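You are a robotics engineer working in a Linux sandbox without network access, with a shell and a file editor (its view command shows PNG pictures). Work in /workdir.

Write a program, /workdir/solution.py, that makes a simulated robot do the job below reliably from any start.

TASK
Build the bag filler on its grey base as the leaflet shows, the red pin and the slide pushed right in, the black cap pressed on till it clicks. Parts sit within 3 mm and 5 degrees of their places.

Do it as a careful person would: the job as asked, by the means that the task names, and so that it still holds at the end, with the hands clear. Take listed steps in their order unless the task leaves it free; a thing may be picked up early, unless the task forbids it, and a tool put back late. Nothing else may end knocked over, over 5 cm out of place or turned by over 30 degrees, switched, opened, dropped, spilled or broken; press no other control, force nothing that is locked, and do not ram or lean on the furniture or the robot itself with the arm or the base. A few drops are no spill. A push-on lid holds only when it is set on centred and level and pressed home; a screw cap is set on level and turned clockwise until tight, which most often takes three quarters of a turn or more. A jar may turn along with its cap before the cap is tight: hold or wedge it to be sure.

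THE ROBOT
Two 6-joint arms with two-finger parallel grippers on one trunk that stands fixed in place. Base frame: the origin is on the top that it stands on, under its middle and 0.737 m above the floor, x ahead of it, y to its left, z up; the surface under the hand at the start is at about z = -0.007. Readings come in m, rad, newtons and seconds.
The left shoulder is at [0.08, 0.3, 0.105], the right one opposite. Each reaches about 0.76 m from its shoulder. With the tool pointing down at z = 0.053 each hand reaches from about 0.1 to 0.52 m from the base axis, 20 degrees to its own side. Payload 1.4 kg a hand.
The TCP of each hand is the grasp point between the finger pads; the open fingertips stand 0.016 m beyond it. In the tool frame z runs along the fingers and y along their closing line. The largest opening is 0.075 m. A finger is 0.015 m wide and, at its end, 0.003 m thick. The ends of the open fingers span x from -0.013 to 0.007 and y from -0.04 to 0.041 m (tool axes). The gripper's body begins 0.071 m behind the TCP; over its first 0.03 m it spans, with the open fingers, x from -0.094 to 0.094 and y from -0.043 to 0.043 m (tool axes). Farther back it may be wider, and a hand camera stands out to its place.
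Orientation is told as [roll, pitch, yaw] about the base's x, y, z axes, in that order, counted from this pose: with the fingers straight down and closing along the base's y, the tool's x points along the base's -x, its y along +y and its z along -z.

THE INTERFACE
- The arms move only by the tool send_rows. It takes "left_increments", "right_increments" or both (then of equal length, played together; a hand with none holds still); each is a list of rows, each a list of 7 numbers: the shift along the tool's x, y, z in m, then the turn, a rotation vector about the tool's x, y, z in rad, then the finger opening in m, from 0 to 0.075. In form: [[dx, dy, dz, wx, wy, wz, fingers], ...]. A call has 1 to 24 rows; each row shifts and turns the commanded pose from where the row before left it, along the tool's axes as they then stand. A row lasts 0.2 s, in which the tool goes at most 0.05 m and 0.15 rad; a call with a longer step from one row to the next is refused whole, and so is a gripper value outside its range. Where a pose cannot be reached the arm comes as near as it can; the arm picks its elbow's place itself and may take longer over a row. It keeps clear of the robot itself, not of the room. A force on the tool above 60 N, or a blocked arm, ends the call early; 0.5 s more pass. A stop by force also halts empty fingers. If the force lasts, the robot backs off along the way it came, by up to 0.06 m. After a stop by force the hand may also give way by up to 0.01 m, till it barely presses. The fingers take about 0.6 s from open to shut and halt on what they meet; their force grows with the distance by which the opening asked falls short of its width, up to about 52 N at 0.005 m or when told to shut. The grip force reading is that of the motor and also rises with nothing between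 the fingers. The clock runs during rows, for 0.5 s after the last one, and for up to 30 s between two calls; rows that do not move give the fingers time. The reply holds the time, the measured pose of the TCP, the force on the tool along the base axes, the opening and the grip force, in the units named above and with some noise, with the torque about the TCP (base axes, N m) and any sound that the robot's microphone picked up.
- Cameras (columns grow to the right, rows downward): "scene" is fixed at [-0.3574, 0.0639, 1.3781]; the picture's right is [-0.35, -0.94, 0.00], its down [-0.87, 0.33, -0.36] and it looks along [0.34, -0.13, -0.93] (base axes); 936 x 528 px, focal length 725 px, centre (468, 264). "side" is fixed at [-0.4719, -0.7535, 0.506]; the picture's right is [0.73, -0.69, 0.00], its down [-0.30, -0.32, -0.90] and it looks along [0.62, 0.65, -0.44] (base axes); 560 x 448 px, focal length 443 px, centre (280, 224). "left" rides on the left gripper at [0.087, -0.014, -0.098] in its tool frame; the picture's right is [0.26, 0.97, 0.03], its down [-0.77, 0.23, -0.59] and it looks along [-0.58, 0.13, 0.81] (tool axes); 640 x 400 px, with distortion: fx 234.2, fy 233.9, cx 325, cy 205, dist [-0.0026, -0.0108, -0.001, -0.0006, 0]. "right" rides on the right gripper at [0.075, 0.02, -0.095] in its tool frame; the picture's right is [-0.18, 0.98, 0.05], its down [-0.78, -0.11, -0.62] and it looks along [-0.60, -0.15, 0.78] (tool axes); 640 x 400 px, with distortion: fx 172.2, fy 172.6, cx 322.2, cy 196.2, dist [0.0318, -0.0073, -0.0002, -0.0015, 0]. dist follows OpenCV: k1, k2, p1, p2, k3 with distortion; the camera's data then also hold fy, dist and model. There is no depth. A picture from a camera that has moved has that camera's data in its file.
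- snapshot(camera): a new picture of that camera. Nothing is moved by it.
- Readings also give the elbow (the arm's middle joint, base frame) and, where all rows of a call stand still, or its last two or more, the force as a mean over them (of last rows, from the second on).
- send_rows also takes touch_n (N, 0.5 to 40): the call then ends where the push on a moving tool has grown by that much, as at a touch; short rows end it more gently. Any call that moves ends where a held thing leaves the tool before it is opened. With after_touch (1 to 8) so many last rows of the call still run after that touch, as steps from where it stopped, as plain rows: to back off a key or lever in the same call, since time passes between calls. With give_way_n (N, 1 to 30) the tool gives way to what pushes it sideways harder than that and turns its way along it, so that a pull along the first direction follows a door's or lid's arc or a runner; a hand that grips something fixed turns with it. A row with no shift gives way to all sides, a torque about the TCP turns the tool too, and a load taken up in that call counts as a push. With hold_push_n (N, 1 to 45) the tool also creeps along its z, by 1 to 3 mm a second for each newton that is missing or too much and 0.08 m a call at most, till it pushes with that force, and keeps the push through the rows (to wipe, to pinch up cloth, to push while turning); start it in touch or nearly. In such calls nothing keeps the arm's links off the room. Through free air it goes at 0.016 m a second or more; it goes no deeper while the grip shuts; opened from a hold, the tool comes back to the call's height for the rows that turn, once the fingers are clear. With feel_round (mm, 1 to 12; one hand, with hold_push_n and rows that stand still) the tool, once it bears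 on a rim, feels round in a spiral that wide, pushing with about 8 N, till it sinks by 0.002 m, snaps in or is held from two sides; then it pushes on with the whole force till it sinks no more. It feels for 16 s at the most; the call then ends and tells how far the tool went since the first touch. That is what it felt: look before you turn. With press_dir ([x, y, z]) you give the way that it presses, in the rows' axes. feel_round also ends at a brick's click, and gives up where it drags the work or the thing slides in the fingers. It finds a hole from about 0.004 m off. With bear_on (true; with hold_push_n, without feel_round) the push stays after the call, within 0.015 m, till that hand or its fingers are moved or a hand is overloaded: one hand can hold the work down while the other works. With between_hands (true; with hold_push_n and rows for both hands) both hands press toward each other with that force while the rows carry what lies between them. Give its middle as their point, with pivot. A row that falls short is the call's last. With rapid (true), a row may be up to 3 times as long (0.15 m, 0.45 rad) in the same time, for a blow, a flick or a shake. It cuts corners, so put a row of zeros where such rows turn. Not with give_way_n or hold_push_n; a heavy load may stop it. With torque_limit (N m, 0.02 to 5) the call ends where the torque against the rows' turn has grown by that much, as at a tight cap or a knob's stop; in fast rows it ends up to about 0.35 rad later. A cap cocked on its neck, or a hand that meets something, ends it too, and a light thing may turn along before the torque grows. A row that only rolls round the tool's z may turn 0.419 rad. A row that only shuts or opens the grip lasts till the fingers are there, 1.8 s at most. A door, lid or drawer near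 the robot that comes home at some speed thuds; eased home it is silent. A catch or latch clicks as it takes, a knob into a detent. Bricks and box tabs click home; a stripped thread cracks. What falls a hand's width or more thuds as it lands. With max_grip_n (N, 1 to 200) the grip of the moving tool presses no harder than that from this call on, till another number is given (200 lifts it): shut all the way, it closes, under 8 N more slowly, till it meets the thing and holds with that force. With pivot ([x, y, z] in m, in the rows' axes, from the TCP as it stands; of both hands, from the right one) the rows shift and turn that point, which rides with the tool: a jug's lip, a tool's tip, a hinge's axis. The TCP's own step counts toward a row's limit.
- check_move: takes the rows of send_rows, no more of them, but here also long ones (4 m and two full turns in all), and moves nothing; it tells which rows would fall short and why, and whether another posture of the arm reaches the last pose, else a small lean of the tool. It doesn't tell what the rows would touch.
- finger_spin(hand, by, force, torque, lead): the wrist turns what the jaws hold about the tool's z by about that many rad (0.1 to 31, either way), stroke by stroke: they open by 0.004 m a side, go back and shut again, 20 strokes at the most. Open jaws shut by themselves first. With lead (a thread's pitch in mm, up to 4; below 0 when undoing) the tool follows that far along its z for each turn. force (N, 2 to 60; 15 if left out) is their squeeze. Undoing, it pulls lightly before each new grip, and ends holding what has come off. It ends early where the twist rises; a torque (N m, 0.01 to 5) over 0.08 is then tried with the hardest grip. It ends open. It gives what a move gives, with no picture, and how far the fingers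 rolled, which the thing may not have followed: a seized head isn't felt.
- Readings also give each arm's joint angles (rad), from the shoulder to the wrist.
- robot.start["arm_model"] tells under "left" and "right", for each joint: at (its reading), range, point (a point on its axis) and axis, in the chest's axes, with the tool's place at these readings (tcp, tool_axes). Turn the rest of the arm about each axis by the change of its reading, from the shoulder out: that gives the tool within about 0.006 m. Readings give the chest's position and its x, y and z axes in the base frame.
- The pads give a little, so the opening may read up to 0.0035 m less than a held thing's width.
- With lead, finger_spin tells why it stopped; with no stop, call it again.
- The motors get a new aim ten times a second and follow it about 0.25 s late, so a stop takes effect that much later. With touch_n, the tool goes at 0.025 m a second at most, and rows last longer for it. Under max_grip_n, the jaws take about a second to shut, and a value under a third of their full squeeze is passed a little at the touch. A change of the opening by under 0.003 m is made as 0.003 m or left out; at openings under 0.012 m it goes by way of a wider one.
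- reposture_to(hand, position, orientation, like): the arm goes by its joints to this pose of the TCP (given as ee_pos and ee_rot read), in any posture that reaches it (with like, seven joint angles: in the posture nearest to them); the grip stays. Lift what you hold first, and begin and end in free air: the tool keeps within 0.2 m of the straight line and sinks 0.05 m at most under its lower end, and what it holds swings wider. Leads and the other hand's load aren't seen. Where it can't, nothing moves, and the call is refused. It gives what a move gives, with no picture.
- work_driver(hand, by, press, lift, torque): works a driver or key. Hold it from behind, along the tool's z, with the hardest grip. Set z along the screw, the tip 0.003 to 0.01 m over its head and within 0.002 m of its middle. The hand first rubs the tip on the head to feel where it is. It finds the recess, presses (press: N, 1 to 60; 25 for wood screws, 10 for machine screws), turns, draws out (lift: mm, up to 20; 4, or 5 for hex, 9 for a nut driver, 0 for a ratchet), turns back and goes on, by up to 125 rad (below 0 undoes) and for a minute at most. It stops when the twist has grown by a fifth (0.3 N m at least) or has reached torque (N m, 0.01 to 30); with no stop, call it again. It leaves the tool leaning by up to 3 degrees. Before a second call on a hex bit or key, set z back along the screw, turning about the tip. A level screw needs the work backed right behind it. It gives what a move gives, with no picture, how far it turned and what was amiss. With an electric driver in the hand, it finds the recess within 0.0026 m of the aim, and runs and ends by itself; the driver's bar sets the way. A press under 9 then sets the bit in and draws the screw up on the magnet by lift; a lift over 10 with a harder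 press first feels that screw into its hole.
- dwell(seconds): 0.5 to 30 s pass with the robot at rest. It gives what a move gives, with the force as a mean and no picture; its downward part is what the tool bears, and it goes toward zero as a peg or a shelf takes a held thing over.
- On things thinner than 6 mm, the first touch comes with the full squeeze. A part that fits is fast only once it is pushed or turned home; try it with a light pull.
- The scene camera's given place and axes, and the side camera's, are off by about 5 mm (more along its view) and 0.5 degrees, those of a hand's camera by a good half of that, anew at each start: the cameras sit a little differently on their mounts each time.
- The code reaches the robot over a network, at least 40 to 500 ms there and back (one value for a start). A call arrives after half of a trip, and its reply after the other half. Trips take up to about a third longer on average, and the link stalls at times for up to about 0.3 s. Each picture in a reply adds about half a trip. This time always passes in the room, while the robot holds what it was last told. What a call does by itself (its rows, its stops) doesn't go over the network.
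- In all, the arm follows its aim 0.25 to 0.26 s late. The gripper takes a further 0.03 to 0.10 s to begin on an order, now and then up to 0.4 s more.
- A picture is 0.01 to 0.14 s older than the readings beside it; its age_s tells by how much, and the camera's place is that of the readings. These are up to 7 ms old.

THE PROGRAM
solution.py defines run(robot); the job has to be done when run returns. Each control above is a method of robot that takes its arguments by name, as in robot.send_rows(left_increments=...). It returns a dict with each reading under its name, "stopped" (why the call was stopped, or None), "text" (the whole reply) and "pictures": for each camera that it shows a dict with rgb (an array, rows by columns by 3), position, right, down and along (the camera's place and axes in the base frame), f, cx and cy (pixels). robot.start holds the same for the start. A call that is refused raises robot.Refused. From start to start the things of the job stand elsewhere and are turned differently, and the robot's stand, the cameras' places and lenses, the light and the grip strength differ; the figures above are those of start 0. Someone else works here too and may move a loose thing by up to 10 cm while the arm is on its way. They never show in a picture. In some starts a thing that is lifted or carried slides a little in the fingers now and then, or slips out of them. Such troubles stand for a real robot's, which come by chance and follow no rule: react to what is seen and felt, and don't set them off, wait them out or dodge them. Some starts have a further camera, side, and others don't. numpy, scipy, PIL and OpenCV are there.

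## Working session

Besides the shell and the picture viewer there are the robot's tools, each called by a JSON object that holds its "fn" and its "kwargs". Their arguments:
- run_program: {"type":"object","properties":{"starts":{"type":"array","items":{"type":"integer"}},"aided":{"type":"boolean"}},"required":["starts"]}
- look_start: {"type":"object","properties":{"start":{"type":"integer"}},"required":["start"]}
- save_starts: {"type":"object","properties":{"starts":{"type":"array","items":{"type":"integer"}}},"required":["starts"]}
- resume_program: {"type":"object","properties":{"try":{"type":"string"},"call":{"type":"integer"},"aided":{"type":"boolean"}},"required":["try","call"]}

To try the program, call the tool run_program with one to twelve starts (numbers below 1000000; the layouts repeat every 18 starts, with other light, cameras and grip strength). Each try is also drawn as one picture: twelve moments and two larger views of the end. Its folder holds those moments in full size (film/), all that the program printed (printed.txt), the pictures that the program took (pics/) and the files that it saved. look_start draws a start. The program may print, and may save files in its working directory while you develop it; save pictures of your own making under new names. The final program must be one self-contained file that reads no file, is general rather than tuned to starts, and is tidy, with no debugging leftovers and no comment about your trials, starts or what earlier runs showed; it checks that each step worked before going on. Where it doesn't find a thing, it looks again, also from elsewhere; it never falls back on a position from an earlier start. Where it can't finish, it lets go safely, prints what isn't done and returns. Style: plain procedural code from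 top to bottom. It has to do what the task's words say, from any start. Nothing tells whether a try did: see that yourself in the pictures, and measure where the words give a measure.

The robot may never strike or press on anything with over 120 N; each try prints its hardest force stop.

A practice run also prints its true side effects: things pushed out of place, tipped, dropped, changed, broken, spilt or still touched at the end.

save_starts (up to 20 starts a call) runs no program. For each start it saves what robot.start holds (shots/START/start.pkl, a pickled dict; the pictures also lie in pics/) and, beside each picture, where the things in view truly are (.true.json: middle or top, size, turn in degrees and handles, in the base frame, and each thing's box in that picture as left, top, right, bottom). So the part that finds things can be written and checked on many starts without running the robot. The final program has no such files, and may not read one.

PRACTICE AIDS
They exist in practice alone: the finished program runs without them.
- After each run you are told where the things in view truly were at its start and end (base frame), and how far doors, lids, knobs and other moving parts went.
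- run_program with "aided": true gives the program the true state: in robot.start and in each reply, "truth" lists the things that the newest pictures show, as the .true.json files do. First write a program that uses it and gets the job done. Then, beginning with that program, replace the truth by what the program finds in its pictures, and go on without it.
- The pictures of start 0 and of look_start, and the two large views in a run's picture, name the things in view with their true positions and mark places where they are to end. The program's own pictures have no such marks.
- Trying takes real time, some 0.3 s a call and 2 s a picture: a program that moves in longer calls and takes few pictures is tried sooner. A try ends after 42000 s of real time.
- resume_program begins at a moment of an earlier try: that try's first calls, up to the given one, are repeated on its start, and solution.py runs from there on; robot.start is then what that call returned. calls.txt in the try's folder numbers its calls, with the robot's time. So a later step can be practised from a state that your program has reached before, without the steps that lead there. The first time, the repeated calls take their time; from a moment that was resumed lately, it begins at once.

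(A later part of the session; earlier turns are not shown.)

```bash
cd /workdir/dev; export OMP_NUM_THREADS=1 OPENBLAS_NUM_THREADS=1; head -5 slides.py creep.py | cut -c1-200; for d in ../runs/02[35689]*; do echo -n "${d##*/}: "; sed -n '/checkpoint head/,/checkpoint cap/p' $d/log.txt | grep "head .* cost\|see .* head [0-9/]* [0-9/]* [0-9/]* [0-9/]* moved\|slipped\|won't" | sed -E 's/.* head (left|right) cost [0-9.]* spots . (\[[^]]*\]).*/\2/; s/.*moved \[([^]]*)\].*/\1/' | awk '/\[/ && !/slipped|won/{printf "%s ",$0; next} /slipped/{printf "SLIP "; next} /won/{printf "UNSOUND "; next} {printf "%.0f/%.0f ", sqrt($1^2+$2^2+$3^2), sqrt($4^2+$5^2+$6^2)}'; echo; done | cut -c1-220
```

```text
==> slides.py <==
from lib import *
for d in sorted(sum([glob.glob(f'/workdir/runs/{r}') for r in sys.argv[1:]],[])):
    r=d.split('/')[-1]; F=[]; f=open(d+'/fits.pkl','rb')
    while f.peek(1): F.append(pickle.load(f))
    out=''; seen=set()

==> creep.py <==
from lib import *
names=sys.argv[1].split(',')
for d in sorted(sum([glob.glob(f'/workdir/runs/{r}') for r in sys.argv[2:]],[])):
    r=d.split('/')[-1]; F=[]; f=open(d+'/fits.pkl','rb')
    while f.peek(1): F.append(pickle.load(f))
023_start0: [30.9 0.0 44.8] [30.9 0.0 44.8] [30.9 0.0 44.8] [30.9 0.0 44.8] [30.9 0.0 44.8] [30.9 0.0 44.8] [35.7 0.0 40.1] [30.9 0.0 44.8] [30.9 0.0 44.8] 
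023_start1: [25.2 -0.0 64.6] 0/0 0/0 1/0 
023_start12: [32.9 0.0 60.6] 0/0 0/0 0/0 
023_start2: [25.2 -0.0 64.6] 1/0 0/0 1/0 
023_start4: [6.7 0.0 55.5] 1/0 0/0 0/0 [25.2 -0.0 64.6] 1/0 0/0 1/0 
023_start7: [25.2 -0.0 64.6] 1/0 0/0 0/0 
025_start0: [30.9 0.0 44.8] 1/1 0/0 1/1 
025_start1: [25.2 -0.0 64.6] 2/2 0/0 1/0 
025_start8: [30.9 -0.0 44.8] 1/1 0/0 0/0 
026_start11: 
026_start13: [19.5 -0.0 51.9] 3/4 0/0 0/0 [25.2 -0.0 64.6] 1/0 0/0 1/0 
026_start15: 
026_start16: [25.2 -0.0 64.6] 1/1 0/0 1/0 
026_start17: [13.2 0.0 54.1] 1/0 0/1 2/3 [25.2 -0.0 64.6] 0/0 0/0 1/1 
026_start5: [25.4 -0.0 48.7] 0/0 0/0 1/0 1/0 
026_start9: [32.9 0.0 60.6] 0/0 0/0 1/0 
028_start1: [25.2 -0.0 64.6] 1/2 0/0 1/0 
028_start10: 
028_start11: 
028_start14: [38.4 46.5 43.8] 1/0 0/0 1/0 
028_start15: [0.0 104.2 57.2] 0/0 [0.0 104.2 57.2] 0/0 [43.0 46.5 38.1] 0/0 0/0 0/0 
028_start24: [13.2 -0.0 54.1] 1/0 [13.2 -0.0 54.1] 0/1 0/0 0/0 [32.9 0.0 60.6] 1/0 0/0 0/0 
028_start3: [32.9 0.0 60.6] 2/3 1/1 6/5 UNSOUND 2/2 SLIP [30.9 -0.0 44.8] 22/25 UNSOUND 19/21 [0.9 46.5 60.5] 0/1 0/0 1/1 
028_start4: [6.7 0.0 55.5] 1/0 0/0 0/0 [25.2 -0.0 64.6] 0/0 0/0 1/0 
029_start10: [0.0 0.0 70.0] 0/0 0/0 0/0 [25.2 -0.0 64.6] 1/0 5/3 0/0 UNSOUND 
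029_start11: [30.9 -0.0 44.8] 1/0 0/0 1/0 
029_start15: 
029_start20: [25.2 -0.0 64.6] 0/0 0/0 1/0 
029_start25: [25.2 -0.0 64.6] 1/0 0/0 0/0 
029_start3: [32.9 0.0 60.6] 1/1 0/0 7/5 UNSOUND SLIP [35.7 -0.0 40.1] [0.9 46.5 60.5] 0/0 5/4 1/1 
```

```bash
cd /workdir/dev; wc -l $(for f in $(cat order.txt); do echo $f.py; done); cat p12_main.py; cat m6.py
```

```text
    13 p0_head.py
   193 p1_solids.py
    82 p2_parts.py
    67 p3_arm.py
    50 p3a_cam.py
   187 p4_world.py
   152 p5_fit.py
   150 p6_room.py
   175 p7_move.py
    90 p8_look.py
   217 p9_grips.py
   220 p10_find.py
   134 p10b_survey.py
   360 p11_steps.py
    96 p12_main.py
  2186 total
# ---------------------------------------------------------------- the job

def plan_step(world, name):
    """The part to move next and the plan for that: this one, or first a loose one that is much in its way."""
    seed = world["dice"].integers(1000)
    plan = plan_carry({**world, "dice": np.random.default_rng(seed)}, name)
    ends = np.array([where(world, name), goal_of(world, name)])[:, :3, 3]
    options = [(plan["cost"], name, plan)]
    for other in loose_parts(world) if plan["cost"] > 7.5 else ():
        if other != name and gaps([(BODY[other], where(world, other))], ends, 0.0, 0.2) < 0.11:
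            without = {**at_readings(world, world["read"]), "dice": np.random.default_rng(seed)}
            forget(without, other)
            cost = plan_carry(without, name)["cost"] + 1
            if cost < plan["cost"]:
                aside = plan_carry(world, other, ends)
                options.append((cost + 0.3 * aside["cost"], other, aside))
    return min(options, key=lambda option: option[0])[1:]


def move_on(world, name):
    """Takes one part, and puts it in its place, on a spot for a better grip, or out of this one's way.

    Tells whether it stayed in the fingers. One that slips out over its place is taken to have fallen into it."""
    moved, plan = plan_step(world, name)
    log(moved, plan["hand"], f'cost {plan["cost"]:.1f}', "spots", len(plan["spots"]), inv(plan["grip"]["pose"])[:3, 3] * 1e3, plan["grip"]["pose"][:3, 2], plan["grip"]["pose"][:3, 1])
    part, hand, tool, kept = PARTS[name], plan["hand"], where(world, moved) @ plan["twist"] @ plan["grip"]["pose"], True
    try:
        if np.isfinite(plan["cost"]) and park(world, OTHER[hand]) and pick(world, moved, plan):
            deliver(world, moved, plan)
        else:
            world["failed"][hand].append(tool)
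    except RuntimeError as trouble:
        print(trouble)
        log(trouble)
        kept, off = False, np.linalg.norm((where(world, name) - goal_of(world, name))[:2, 3])
        if moved == name and off < 0.03 + part["depth"] * (name == "pin"):
            believe(world, name, part["parent"], part["pose"], spread(2, 2, 2, 3, 3, 3))
            world["doubtful"].discard(name)
    if moved != name:
        locate(world, moved)
    return kept


def build_in(world, name):
    """Works at the part until it sits in its place. Tells whether it does."""
    part = PARTS[name]
    world.update(failed={hand: [] for hand in HANDS}, clicked=False)
    for attempt in range(12):
        if world["parent"][name] == "table":
            check_table(world)
            if not known(world, "base") or not locate(world, name):
                return False
            if name == "column" and not find_hole(world):
                continue
        kept = move_on(world, name)
        if world["parent"][name] != "table" and seat(world, name, HANDS if kept else (), min(1 + 0.15 * attempt, 1.6)):
            rest_on(world, name, part["parent"], part["pose"], spread(1, 1, 0.5, 0.7, 0.7, 1))
            world["built"].append(name)
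            return True
    return False


def still_home(world, name):
    """Looks again whether a built part sits in its place, and puts it right if it doesn't. Tells whether it does."""
    part = PARTS[name]
    slack = spread(*(3 * np.abs(part["pose"][:3, :3] @ part["push"])), 0, 0, 0) if part["force"] else spread(4, 4, 2, 4, 4, 5)
    for hands, leeway in ((HANDS, 1), (["left"], 1.2), (["right"], 1.4)):
        doubt(world, name, slack / 3)
        if inspect(world, name, [side_view(world, name, hands)], slack) and misfit(world, name) < leeway:
            log("still", name, off_goal(world, name), misfit(world, name))
            return True
        log("NOT still", name, off_goal(world, name), misfit(world, name))
        if part["force"]:
            return push_home(world, name)
    world["built"].remove(name)
    forget(world, name)
    return build_in(world, name)


def build(world):
    """Does the job. Gives the names of the parts that are not in place."""
    for name in survey(world):
        print(f"the {name} was not found at first")
    for name in PARTS:
        if not (known(world, "base") and build_in(world, name) and (name != "pin" or still_home(world, "dish"))):
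            return [name for name in PARTS if name not in world["built"]]
    return [name for name in ("pin", "slide", "dish") if not still_home(world, name)]


def run(robot):
    world = new_world(robot)
    undone = build(world)
    for hand in HANDS:
        if not park(world, hand):
            rise(world, hand)
    print("not in place: " + ", ".join(undone) if undone else "the bag filler is built")
_run, _build_in, _survey, _new_world, _find, _locate, _find_hole = run, build_in, survey, new_world, find, locate, find_hole
def build_in(world, name):
    if name in world["built"]: return True
    checkpoint(world, name)
    if name == DEV.get("until"): raise SystemExit
    return _build_in(world, name)
def survey(world):
    if RESUME: return []
    r = _survey(world); log("survey", r, [np.degrees(world["value"][h + " error"]) for h in HANDS], world["value"]["table"][2, 3] * 1e3); return r
def new_world(robot):
    DEV["world"] = restored(robot) if RESUME else _new_world(robot); return DEV["world"]
def find(world, name, *a, **k):
    m = DEV.get("mute"); DEV["mute"] = 1; t = _time.time(); q = _find(world, name, *a, **k); DEV["mute"] = m
    log(" find", name, f"{q:.2f} {_time.time() - t:.0f}s", where(world, name)[:3, 3] * 1e3); return q
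def locate(world, name, *a):
    r = _locate(world, name, *a)
    if not r: log(" locate FAILED", name)
    return r
def find_hole(world):
    r = _find_hole(world); log(" hole", r); return r
def run(robot):
    try:
        _run(Logged(robot))
    except BaseException:
        import traceback; log(traceback.format_exc()); print("CRASH")
    for c in robot.start["pictures"]:
        if c not in HANDS: Logged(robot).snapshot(camera=c)
    checkpoint(DEV["world"], "end"); finish()
_send = send
def send(world, hand, aims):
    name = held_by(world, hand); plan = DEV.get("drops", {}).get(name)
    if plan:
        if plan[0] < len(aims):
            k = plan.pop(0) + 1
            if _send(world, hand, aims[:k]): return "stopped"
            log("DROP", name, (where(world, name) - goal_of(world, name))[:3, 3] * 1e3)
            world["robot"].send_rows(**{hand + "_increments": [[0] * 6 + [min(0.075, world["opening"][hand] + 0.016)]] * 2})
            _send(world, hand, np.array([world["aim"][hand]] * 3)); aims = aims[k - 1:]
        else: plan[0] -= len(aims)
    return _send(world, hand, aims)
_run2 = run
def run(robot):
    dice = np.random.default_rng(int(abs(robot.start["pictures"]["scene"]["position"][0]) * 1e6))
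    DEV["drops"] = {n: [int(dice.integers(8, 34)) for _ in range(DROPS.split(",").count(n))] for n in PARTS}
    _run2(robot)
```

```bash
cd /workdir/dev; cat p11_steps.py
```

```text
# ---------------------------------------------------------------- taking and setting down

PADS = np.array([0, 0, 0.008])


def rest_on(world, name, parent, pose, deviations):
    """Makes the thing ride on the parent, and takes in that it lies in this pose there, within the deviations."""
    attach(world, name, parent)
    learn(world, errors_of(name), between(world["value"][name], pose), deviations)


def squeeze(world, hand, name, grip):
    """Shuts the fingers on the part, which centres it between them. Tells whether they hold it."""
    set_jaws(world, hand, 0.0)
    if not -4 * MM < world["opening"][hand] - grip["width"] < 3 * MM:
        return False
    attach(world, name, hand)
    world["held width"] = world["opening"][hand]
    doubt(world, name, spread(0.7, 3, 0.7, 4, 1.5, 4), PADS)
    held = world["value"][name]
    grip_now = held @ grip["pose"]
    rows = np.array([np.r_[0, 1, 0, np.cross(PADS - held[:3, 3], (0, 1, 0))], np.eye(6)[3], np.eye(6)[5]])
    learn(world, rows @ errors_of(name), np.array([-apply(grip_now, PADS)[1], -grip_now[2, 1], grip_now[0, 1]]), [0.4 * MM, 0.015, 0.015])
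    return True


def see_held(world, views, name):
    """Finds how the part lies between the fingers, where it may have slid. Tells whether the pictures show it."""
    fall = DOWN @ where(world, world["parent"][name])[:3, :3] * [1, 0, 1]
    doubt(world, name, spread(0.7, 0.15, 0.7, 0.4, 2, 0.4), PADS)
    slid = [unsure(world, name, spread(3.5, 0.3, 3.5, 1, 7, 1), far * MM * fall, PADS) for far in (2, 14, 27)]
    return recognise(world, views, [name], slid)


def soundly_held(world, name, plan):
    """Whether both pads still bear on the part."""
    pads = np.array([(0, side * plan["grip"]["width"] / 2, 0.009) for side in FINGER])
    return (abs(world["opening"][plan["hand"]] - plan["grip"]["width"]) < 4 * MM
            and distance(BODY[name], apply(inv(world["value"][name]), pads)).max() < 3 * MM)


def let_go(world, hand, opening, parent="table"):
    """Eases the arm, opens the hand and draws it back."""
    name = held_by(world, hand)
    send(world, hand, np.array([world["read"][hand]] * 2))
    if name:
        attach(world, name, parent)
        doubt(world, name, spread(1, 1, 1, 1.5, 1.5, 1.5))
    set_jaws(world, hand, opening)
    glide(world, hand, where(world, hand) @ BACK, 0.012, 0.4)


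def approach(world, hand, pose, opening):
    """Travels to a little above the pose, so that the arm's sag does no harm. Tells whether it got there."""
    joints = joints_for(root(world, hand), pose)
    return reachable(world, hand, joints) and any(travel(world, hand, joints - raised * np.eye(6)[1], opening)
                                                  for raised in (0.04, 0.015))


def pick(world, name, plan):
    """Takes the part as planned and lifts it. Tells whether the hand has it."""
    hand, grip, parent = plan["hand"], plan["grip"], world["parent"][name]
    world["value"][name] = world["value"][name] @ plan["twist"]
    if not approach(world, hand, where(world, name) @ grip["pose"] @ BACK, grip["opening"]):
        return False
    for back in (0.045, 0.022):
        glide(world, hand, where(world, name) @ grip["pose"] @ shift(0, 0, -back), 4 * MM)
        if not recognise(world, [see(world, hand)], [name], [unsure(world, name, spread(6, 6, 0.5, 0.5, 0.5, 5))]):
            glide(world, hand, where(world, name) @ grip["pose"] @ BACK, 8 * MM)
            return False
    if glide(world, hand, where(world, name) @ grip["pose"], pace=0.3) and squeeze(world, hand, name, grip):
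        plan["origin"], start = where(world, name), where(world, hand)
        glide(world, hand, shift(plan["lift"]) @ start, 8 * MM, 0.3)
        if see_held(world, [see(world, hand)], name):
            return True
        glide(world, hand, shift(0.05 * plan["lift"]) @ start, 3 * MM, 0.2)
    let_go(world, hand, grip["opening"], parent)
    return False


def bring(world, name, hand, pose):
    """Carries the part to the pose, and looks on the way whether it has slid. Tells whether it is there."""
    for raised in (0.13, 0):
        joints = joints_for(root(world, hand), pose @ inv(world["value"][name])) - raised * np.eye(6)[1]
        there = reachable(world, hand, joints) and travel(world, hand, joints)
        if there and raised:
            see_held(world, [see(world, hand)], name)
    return there


def set_down(world, name, plan):
    """Puts the held part on the planned spot, or on another, or back where it came from, or else on what is under it."""
    hand, lift = plan["hand"], UP * 0.04
    for spots in (plan["spots"], free_spots(world, name), plan["origin"][None], free_spots(world, name, True)):
        spot = destination(world, name, plan, spots, lift) if len(spots) else None
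        if spot is not None and bring(world, name, hand, shift(0.7 * lift) @ spot):
            see_held(world, [see(world, hand)], name)
            tool = spot @ inv(world["value"][name])
            glide(world, hand, shift(0, 0, 0.012) @ tool)
            exert(world, hand, [shift(0, 0, z * MM) @ tool for z in np.linspace(10, -4, 8)], shake=FADING / 2)
            break
    else:
        for _ in range(5):
            gap = room(world, hand, true_joints(world, hand)[None], carried_by(world, hand, 0.075), surroundings(world))[0]
            glide(world, hand, shift(0, 0, -max(gap, 0)) @ where(world, hand), 5 * MM)
    let_go(world, hand, plan["grip"]["opening"])


# ---------------------------------------------------------------- putting a part in its place

def mouth_of(world, name, plan):
    """The pose of the part's leading end as it begins to enter, and how deep it goes in from there while it is held."""
    part, goal, way = PARTS[name], goal_of(world, name), way_out(world, name)
    entry = goal @ plan["short"]
    depth = part["depth"] - (entry - goal)[:3, 3] @ way
    return shift(way * depth) @ entry @ shift(part["tip"]), depth


def tool_for(world, name, plan, height):
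    """The tool pose that holds the part's leading end so far out from the mouth of its place."""
    return shift(way_out(world, name) * height) @ mouth_of(world, name, plan)[0] @ inv(world["value"][name] @ shift(PARTS[name]["tip"]))


def height_over(world, name, plan):
    """How far the part's leading end is out from the mouth of its place."""
    return (apply(where(world, name), PARTS[name]["tip"]) - mouth_of(world, name, plan)[0][:3, 3]) @ way_out(world, name)


def sight(world, name, plan):
    """Looks at the held part and at its place with both hands' cameras. Tells whether both are where they should be."""
    hand = plan["hand"]
    glide(world, hand, tool_for(world, name, plan, 0.7 * HOVER), 3 * MM)
    views = [see(world, hand)]
    seen = int(see_work(world, views[0]))
    for _ in range(2 - seen):
        mouth, depth = mouth_of(world, name, plan)
        points = mouth[:3, 3] + np.outer([-0.005, 0.015], way_out(world, name))
        across = unit(np.cross((where(world, views[0]["camera"]) - mouth)[:3, 3], UP))
        seated = tool_for(world, name, plan, -depth)
        avoid = (gripper(seated, 0.075) + gripper(seated @ BACK, 0.075) + [(BODY[name], goal_of(world, name))]
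                 + [(CAMERA, pose @ world["mount"][hand]) for pose in (seated, seated @ BACK)])
        view = look_at(world, [OTHER[hand]], points, [across + 0.4 * UP, -across + 0.4 * UP], 0.15, avoid)
        if view and see_work(world, view):
            views, seen = [view] + views, seen + 1
    if not seen:
        locate(world, "base")
        return False
    return (see_held(world, views, name) and soundly_held(world, name, plan)
            and missed_by(world, hand, tool_for(world, name, plan, 0.7 * HOVER)) < 0.03)


def insert(world, name, plan, attempt):
    """Enters one edge of the leaning part, draws it against the wall, rights it and works it in. Tells whether it is."""
    hand, part, way = plan["hand"], PARTS[name], way_out(world, name)
    mouth, depth = mouth_of(world, name, plan)
    grip = world["value"][name] @ shift(part["tip"])
    sides = part["sides"] @ where(world, "base")[:3, :3].T * np.sign(part["reach"])
    toward = sides[np.argsort(sides @ (mouth[:3, 3] - shoulder(hand)))[attempt % len(sides)]]
    axis, offset = np.cross(way, toward) * np.sign(part["reach"]) * part["lean"], part["lean"] * 0.033

    def poses(start, end, count):
        """From one to another height, shift toward the wall and share of the lean."""
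        return [nudged(mouth, np.r_[way * up + toward * aside, axis * lean]) @ inv(grip)
                for up, aside, lean in np.linspace(start, end, count)]

    above = abs(part["reach"]) * part["lean"] + 4 * MM
    if not glide(world, hand, poses((above, -offset, 1), (0, 0, 0), 1)[0], 0.8 * MM):
        log(" unsteady", off_goal(world, name))
        return False
    log(" hover", off_goal(world, name))
    down, drag, point, rising = -2.5 * way, 0.6 * toward, grip[:3, 3], np.linspace(0, 1, 8)[:, None]
    exert(world, hand, poses((above, -offset, 1), (-4 * MM, -offset, 1), 10), shake=0.8)
    log(" touch", off_goal(world, name))
    if part["lean"]:
        level = height_over(world, name, plan)
        exert(world, hand, poses((level - 2 * MM, -offset, 1), (level - MM, MM, 1), 8), (0.6 * down + drag) * rising, point, 0.8)
        log(" drag ", off_goal(world, name))
        level = height_over(world, name, plan)
        exert(world, hand, poses((level - MM, MM, 1), (level - 2 * MM, 0.5 * MM, -0.15), 12), 0.8 * down + drag, point, 0.8)
        log(" erect", off_goal(world, name))
    for force in (0.4, 1, 2, 4):
        level = height_over(world, name, plan)
        end = max(level - 0.03 if level < -3 * MM else level - 6 * MM, -depth - MM)
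        exert(world, hand, poses((level - MM, 0, 0), (end, 0, 0), 12), force * down, point, 0.8)
        if name == "pin":
            see_work(world, see(world, hand))
        log(" push ", off_goal(world, name), world["reply"][hand + "_wrist_force"])
        gained = level - height_over(world, name, plan)
        if level - gained < 1 * MM - depth or (gained < 1 * MM and level > -3 * MM):
            break
    exert(world, hand, [where(world, hand)] * 6, 0.6 * down, point, FADING[2:] / 2)
    log(" relax", off_goal(world, name))
    return level - gained + depth < min(8 * MM, 0.6 * depth)


def deliver(world, name, plan):
    """Puts the held part in its place and lets go of it; where this grip won't do, it is set down instead."""
    hand = plan["hand"]
    for attempt in range(0 if len(plan["spots"]) else 5):
        entry = destination(world, name, plan, *entries(world, name))
        if entry is None or not soundly_held(world, name, plan):
            log("grip won't do", entry is None)
            break
        plan["short"] = inv(goal_of(world, name)) @ entry
        hover = tool_for(world, name, plan, HOVER)
        if missed_by(world, hand, hover) > 0.025 and not bring(world, name, hand, hover @ world["value"][name]):
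            log("not brought")
            break
        if sight(world, name, plan):
            if insert(world, name, plan, attempt):
                return let_go(world, hand, plan["grip"]["opening"], PARTS[name]["parent"])
            out = way_out(world, name) * (HOVER - height_over(world, name, plan))
            glide(world, hand, shift(out) @ where(world, hand), 6 * MM, 0.2)
    log("set down")
    if "short" in plan:
        world["failed"][hand].append(tool_for(world, name, plan, -mouth_of(world, name, plan)[1]))
    set_down(world, name, plan)


# ---------------------------------------------------------------- checking a part and pushing it home

def misfit(world, name):
    """How far the part is out of its place, in shares of what may pass."""
    part, pose, goal, middle = PARTS[name], where(world, name), goal_of(world, name), BODY[name]["middle"]
    offsets = inv(goal @ part["turns"]) @ pose
    offset = offsets[np.trace(offsets, axis1=1, axis2=2).argmax()]
    angles = between(np.eye(4), offset)[3:5 if len(part["turns"]) > 4 else 6]
    limits = (2.6 - np.abs(part["push"]) * (1.0 if part["force"] else 0.6)) * MM
    return max(np.abs((apply(offset, middle) - middle) / limits).max(), np.linalg.norm(angles) / np.radians(4))


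def inspect(world, name, views, slack):
    """Finds how the part lies at its place. Tells whether the pictures show it there."""
    views = [view for view in views if view and see_work(world, view)]
    raised = where(world, PARTS[name]["parent"])[:3, :3].T @ way_out(world, name) * PARTS[name]["depth"] / 2
    return bool(views) and recognise(world, views, [name], [unsure(world, name, slack), unsure(world, name, 2 * slack, raised)])


def side_view(world, name, hands):
    """A picture of the part from across the way that it is pushed in."""
    sides = (where(world, "base") @ about_z(2 if name in ("pin", "slide") else 8))[:, :3, 0] + 0.6 * UP
    button = apply(where(world, name), PARTS[name]["button"] + np.outer([0, 0.008], PARTS[name]["push"]))
    return look_at(world, hands, button if PARTS[name]["force"] else outline_of(world, name), sides, 0.13 + BODY[name]["radius"] / 2)


def press_options(world, hand, name, wrists):
    """For each set of wrist angles: the cost of pushing with them, the fingers' touching point, and the joint angles at
    the end and at the start of the push."""
    part = PARTS[name]
    start, end = apply(where(world, name), part["button"]), apply(goal_of(world, name), part["button"])
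    direction = goal_of(world, name)[:3, :3] @ part["push"]
    swing = np.arctan2(*(end - shoulder(hand))[1::-1])
    axes = tool_pose(root(world, hand), np.c_[np.tile([swing, 0, 0], (len(wrists), 1)), wrists])[:, :3, :3]
    inward = direction @ axes
    tips = (np.tanh(inward * [5, 5, 0]) * [6, 2.5, 0] + [0, 0, 16]) * MM
    joints = joints_for(root(world, hand), np.array([pose_of(axes, point - (axes @ tips[..., None])[..., 0])
                                        for point in (end, start - 0.02 * direction)]))
    leads = torques_for(hand, joints[0], tips, part["force"] * direction) / STIFFNESS
    spare = joint_room(np.array([joints[0], joints[1], joints[0] + leads]) - joint_error(world, hand)).min(0)
    costs = (2 * (1 - inward[:, 2]) + 6 * np.abs(leads[:, 3:]).sum(1) + 8 * np.abs(leads[:, :3]).sum(1)
             + 3 * np.maximum(0.25 - spare, 0) + ((joints[0] / [4, 3, 9, 9, 2.5, 3.5]) ** 2).sum(1))
    return np.where((spare > 0.04) & (inward[:, 2] > 0.3), costs, np.inf), tips, joints


def plan_press(world, hand, name):
    """The best way for the shut fingertips to push the part home: its cost, the tool's last pose, the touching point."""
    carried, plan = hand_balls(world, hand, 0.0), {"hand": hand, "cost": np.inf}
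    wrists = world["dice"].uniform([0.1, -1.3, -1.8], [2.4, 1.3, 1.8], (6000, 3))
    for width in (0.12, 0.04, 0):
        costs, tips, joints = press_options(world, hand, name, wrists)
        best = np.argsort(costs)[:min(900, np.isfinite(costs).sum())]
        if not len(best):
            break
        tools = tool_pose(root(world, hand), joints[0, best])
        free = np.minimum(*[room(world, hand, stage[best], carried, surroundings(world, [name])) for stage in joints])
        beside = gaps([(BODY[name], goal_of(world, name))], apply(tools, carried[carried[:, 2] < 0.005, :3]), 0.0)
        costs = costs[best] + 2 * shortage(free, 0.012) + failure_costs(world, hand, tools)
        costs[np.minimum(free, beside) < 2 * MM] = np.inf
        if costs.min() < plan["cost"]:
            plan.update(cost=costs.min(), tool=tools[costs.argmin()], tip=tips[best[costs.argmin()]])
        wrists = wrists[best[costs.argmin()]] + world["dice"].normal(0, width, (500, 3)) * [1, 1, 2]
    return plan


def press(world, name, plan, force):
    """Pushes the part home with the shut fingertips, harder and harder, until it clicks or the force is reached.

    Tells whether the push could be made as planned."""
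    part, hand, axes, tip = PARTS[name], plan["hand"], plan["tool"][:3, :3], plan["tip"]
    direction = goal_of(world, name)[:3, :3] @ part["push"]

    def touching(pose, gap):
        return pose_of(axes, apply(pose, part["button"]) - axes @ tip - gap * direction)

    if not (park(world, OTHER[hand]) and approach(world, hand, touching(where(world, name), 0.02), 0.0)):
        log("no press")
        return False
    glide(world, hand, shift(0, 0, 4 * MM) @ touching(where(world, name), 0.015), 4 * MM)
    view = see(world, hand)
    see_work(world, view)
    recognise(world, [view], [name])
    start, end = touching(where(world, name), 0.005), touching(goal_of(world, name), 0)
    if missed_by(world, hand, start) > 0.03 or not glide(world, hand, start, 0.8 * MM):
        log("press unsteady")
        return False
    before = 0
    log(" press", hand, plan["cost"], direction @ axes, between(end, where(world, hand)) * U)
    amiss = exert(world, hand, nudged(start, np.linspace(0, 1, 12)[:, None] * between(start, end)), shake=0.8)
    while before < force and not amiss and not world["clicked"]:
        log("   ", before, between(end, where(world, hand)) * U, world["reply"][hand + "_wrist_force"])
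        forces = np.linspace(before, min(before + (8 if before < 30 else 4), force), 6)
        amiss, before = exert(world, hand, [end] * 6, np.outer(forces, direction), tip, 0.5), forces[-1]
    log("   ", before, between(end, where(world, hand)) * U, world["reply"][hand + "_wrist_force"])
    if not amiss:
        exert(world, hand, [end] * 6, np.outer(np.linspace(before, 0, 6), direction), tip)
    glide(world, hand, shift(0, 0, 5 * MM) @ touching(goal_of(world, name), 0.025), 8 * MM)
    along = np.abs(part["pose"][:3, :3] @ part["push"])
    believe(world, name, part["parent"], part["pose"], spread(*(0.7 + 2 * along), 1, 1, 1))
    doubt(world, "base", spread(1, 1, 0, 0, 0, 0.7))
    return not amiss


def push_home(world, name):
    """Presses the part until it clicks, if it is the cap, or else is seen to be right in. Tells whether it is."""
    part = PARTS[name]
    along, rear = np.abs(part["pose"][:3, :3] @ part["push"]), (part["button"] + BODY[name]["middle"]) / 2
    for attempt in range(4):
        aside = np.cross(apply(inv(goal_of(world, name)) @ where(world, name), rear) - rear, part["push"])
        plan = min([plan_press(world, hand, name) for hand in HANDS], key=lambda option: option["cost"])
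        if np.linalg.norm(aside) > 6 * MM or not np.isfinite(plan["cost"]):
            log("no push", aside, plan["cost"])
            break
        if not press(world, name, plan, part["force"] + 1.5 * attempt):
            world["failed"][plan["hand"]].append(plan["tool"])
        seen = inspect(world, name, [side_view(world, name, HANDS)], spread(*(0.5 + 4 * along), 1, 1, 1))
        log("pressed", off_goal(world, name), misfit(world, name))
        if world["clicked"] if name == "cap" else seen and misfit(world, name) < 0.85 + 0.2 * attempt:
            return True
    return False


def seat(world, name, hands, leeway):
    """Checks the part at its place, first from where these hands are, and pushes it home where it has to be.

    Tells whether it sits right."""
    slack, pushed = spread(2, 4, 2, 2, 2, 2) if name == "pin" else spread(4, 4, 4, 6, 6, 6), PARTS[name]["force"] > 0
    doubt(world, "base", spread(0.7, 0.7, 0, 0, 0, 0.3))
    seen = inspect(world, name, [see(world, hand) for hand in hands], slack)
    for hand in HANDS:
        log("let go", seen, off_goal(world, name), misfit(world, name))
        if not seen or (misfit(world, name) > 1 and not pushed):
            doubt(world, name, slack / 4)
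            seen |= inspect(world, name, [side_view(world, name, [hand])], slack)
    if name == "cap" and world["clicked"]:
        return True
    if not seen:
        forget(world, name)
    return seen and (push_home(world, name) if pushed else misfit(world, name) < leeway)
```

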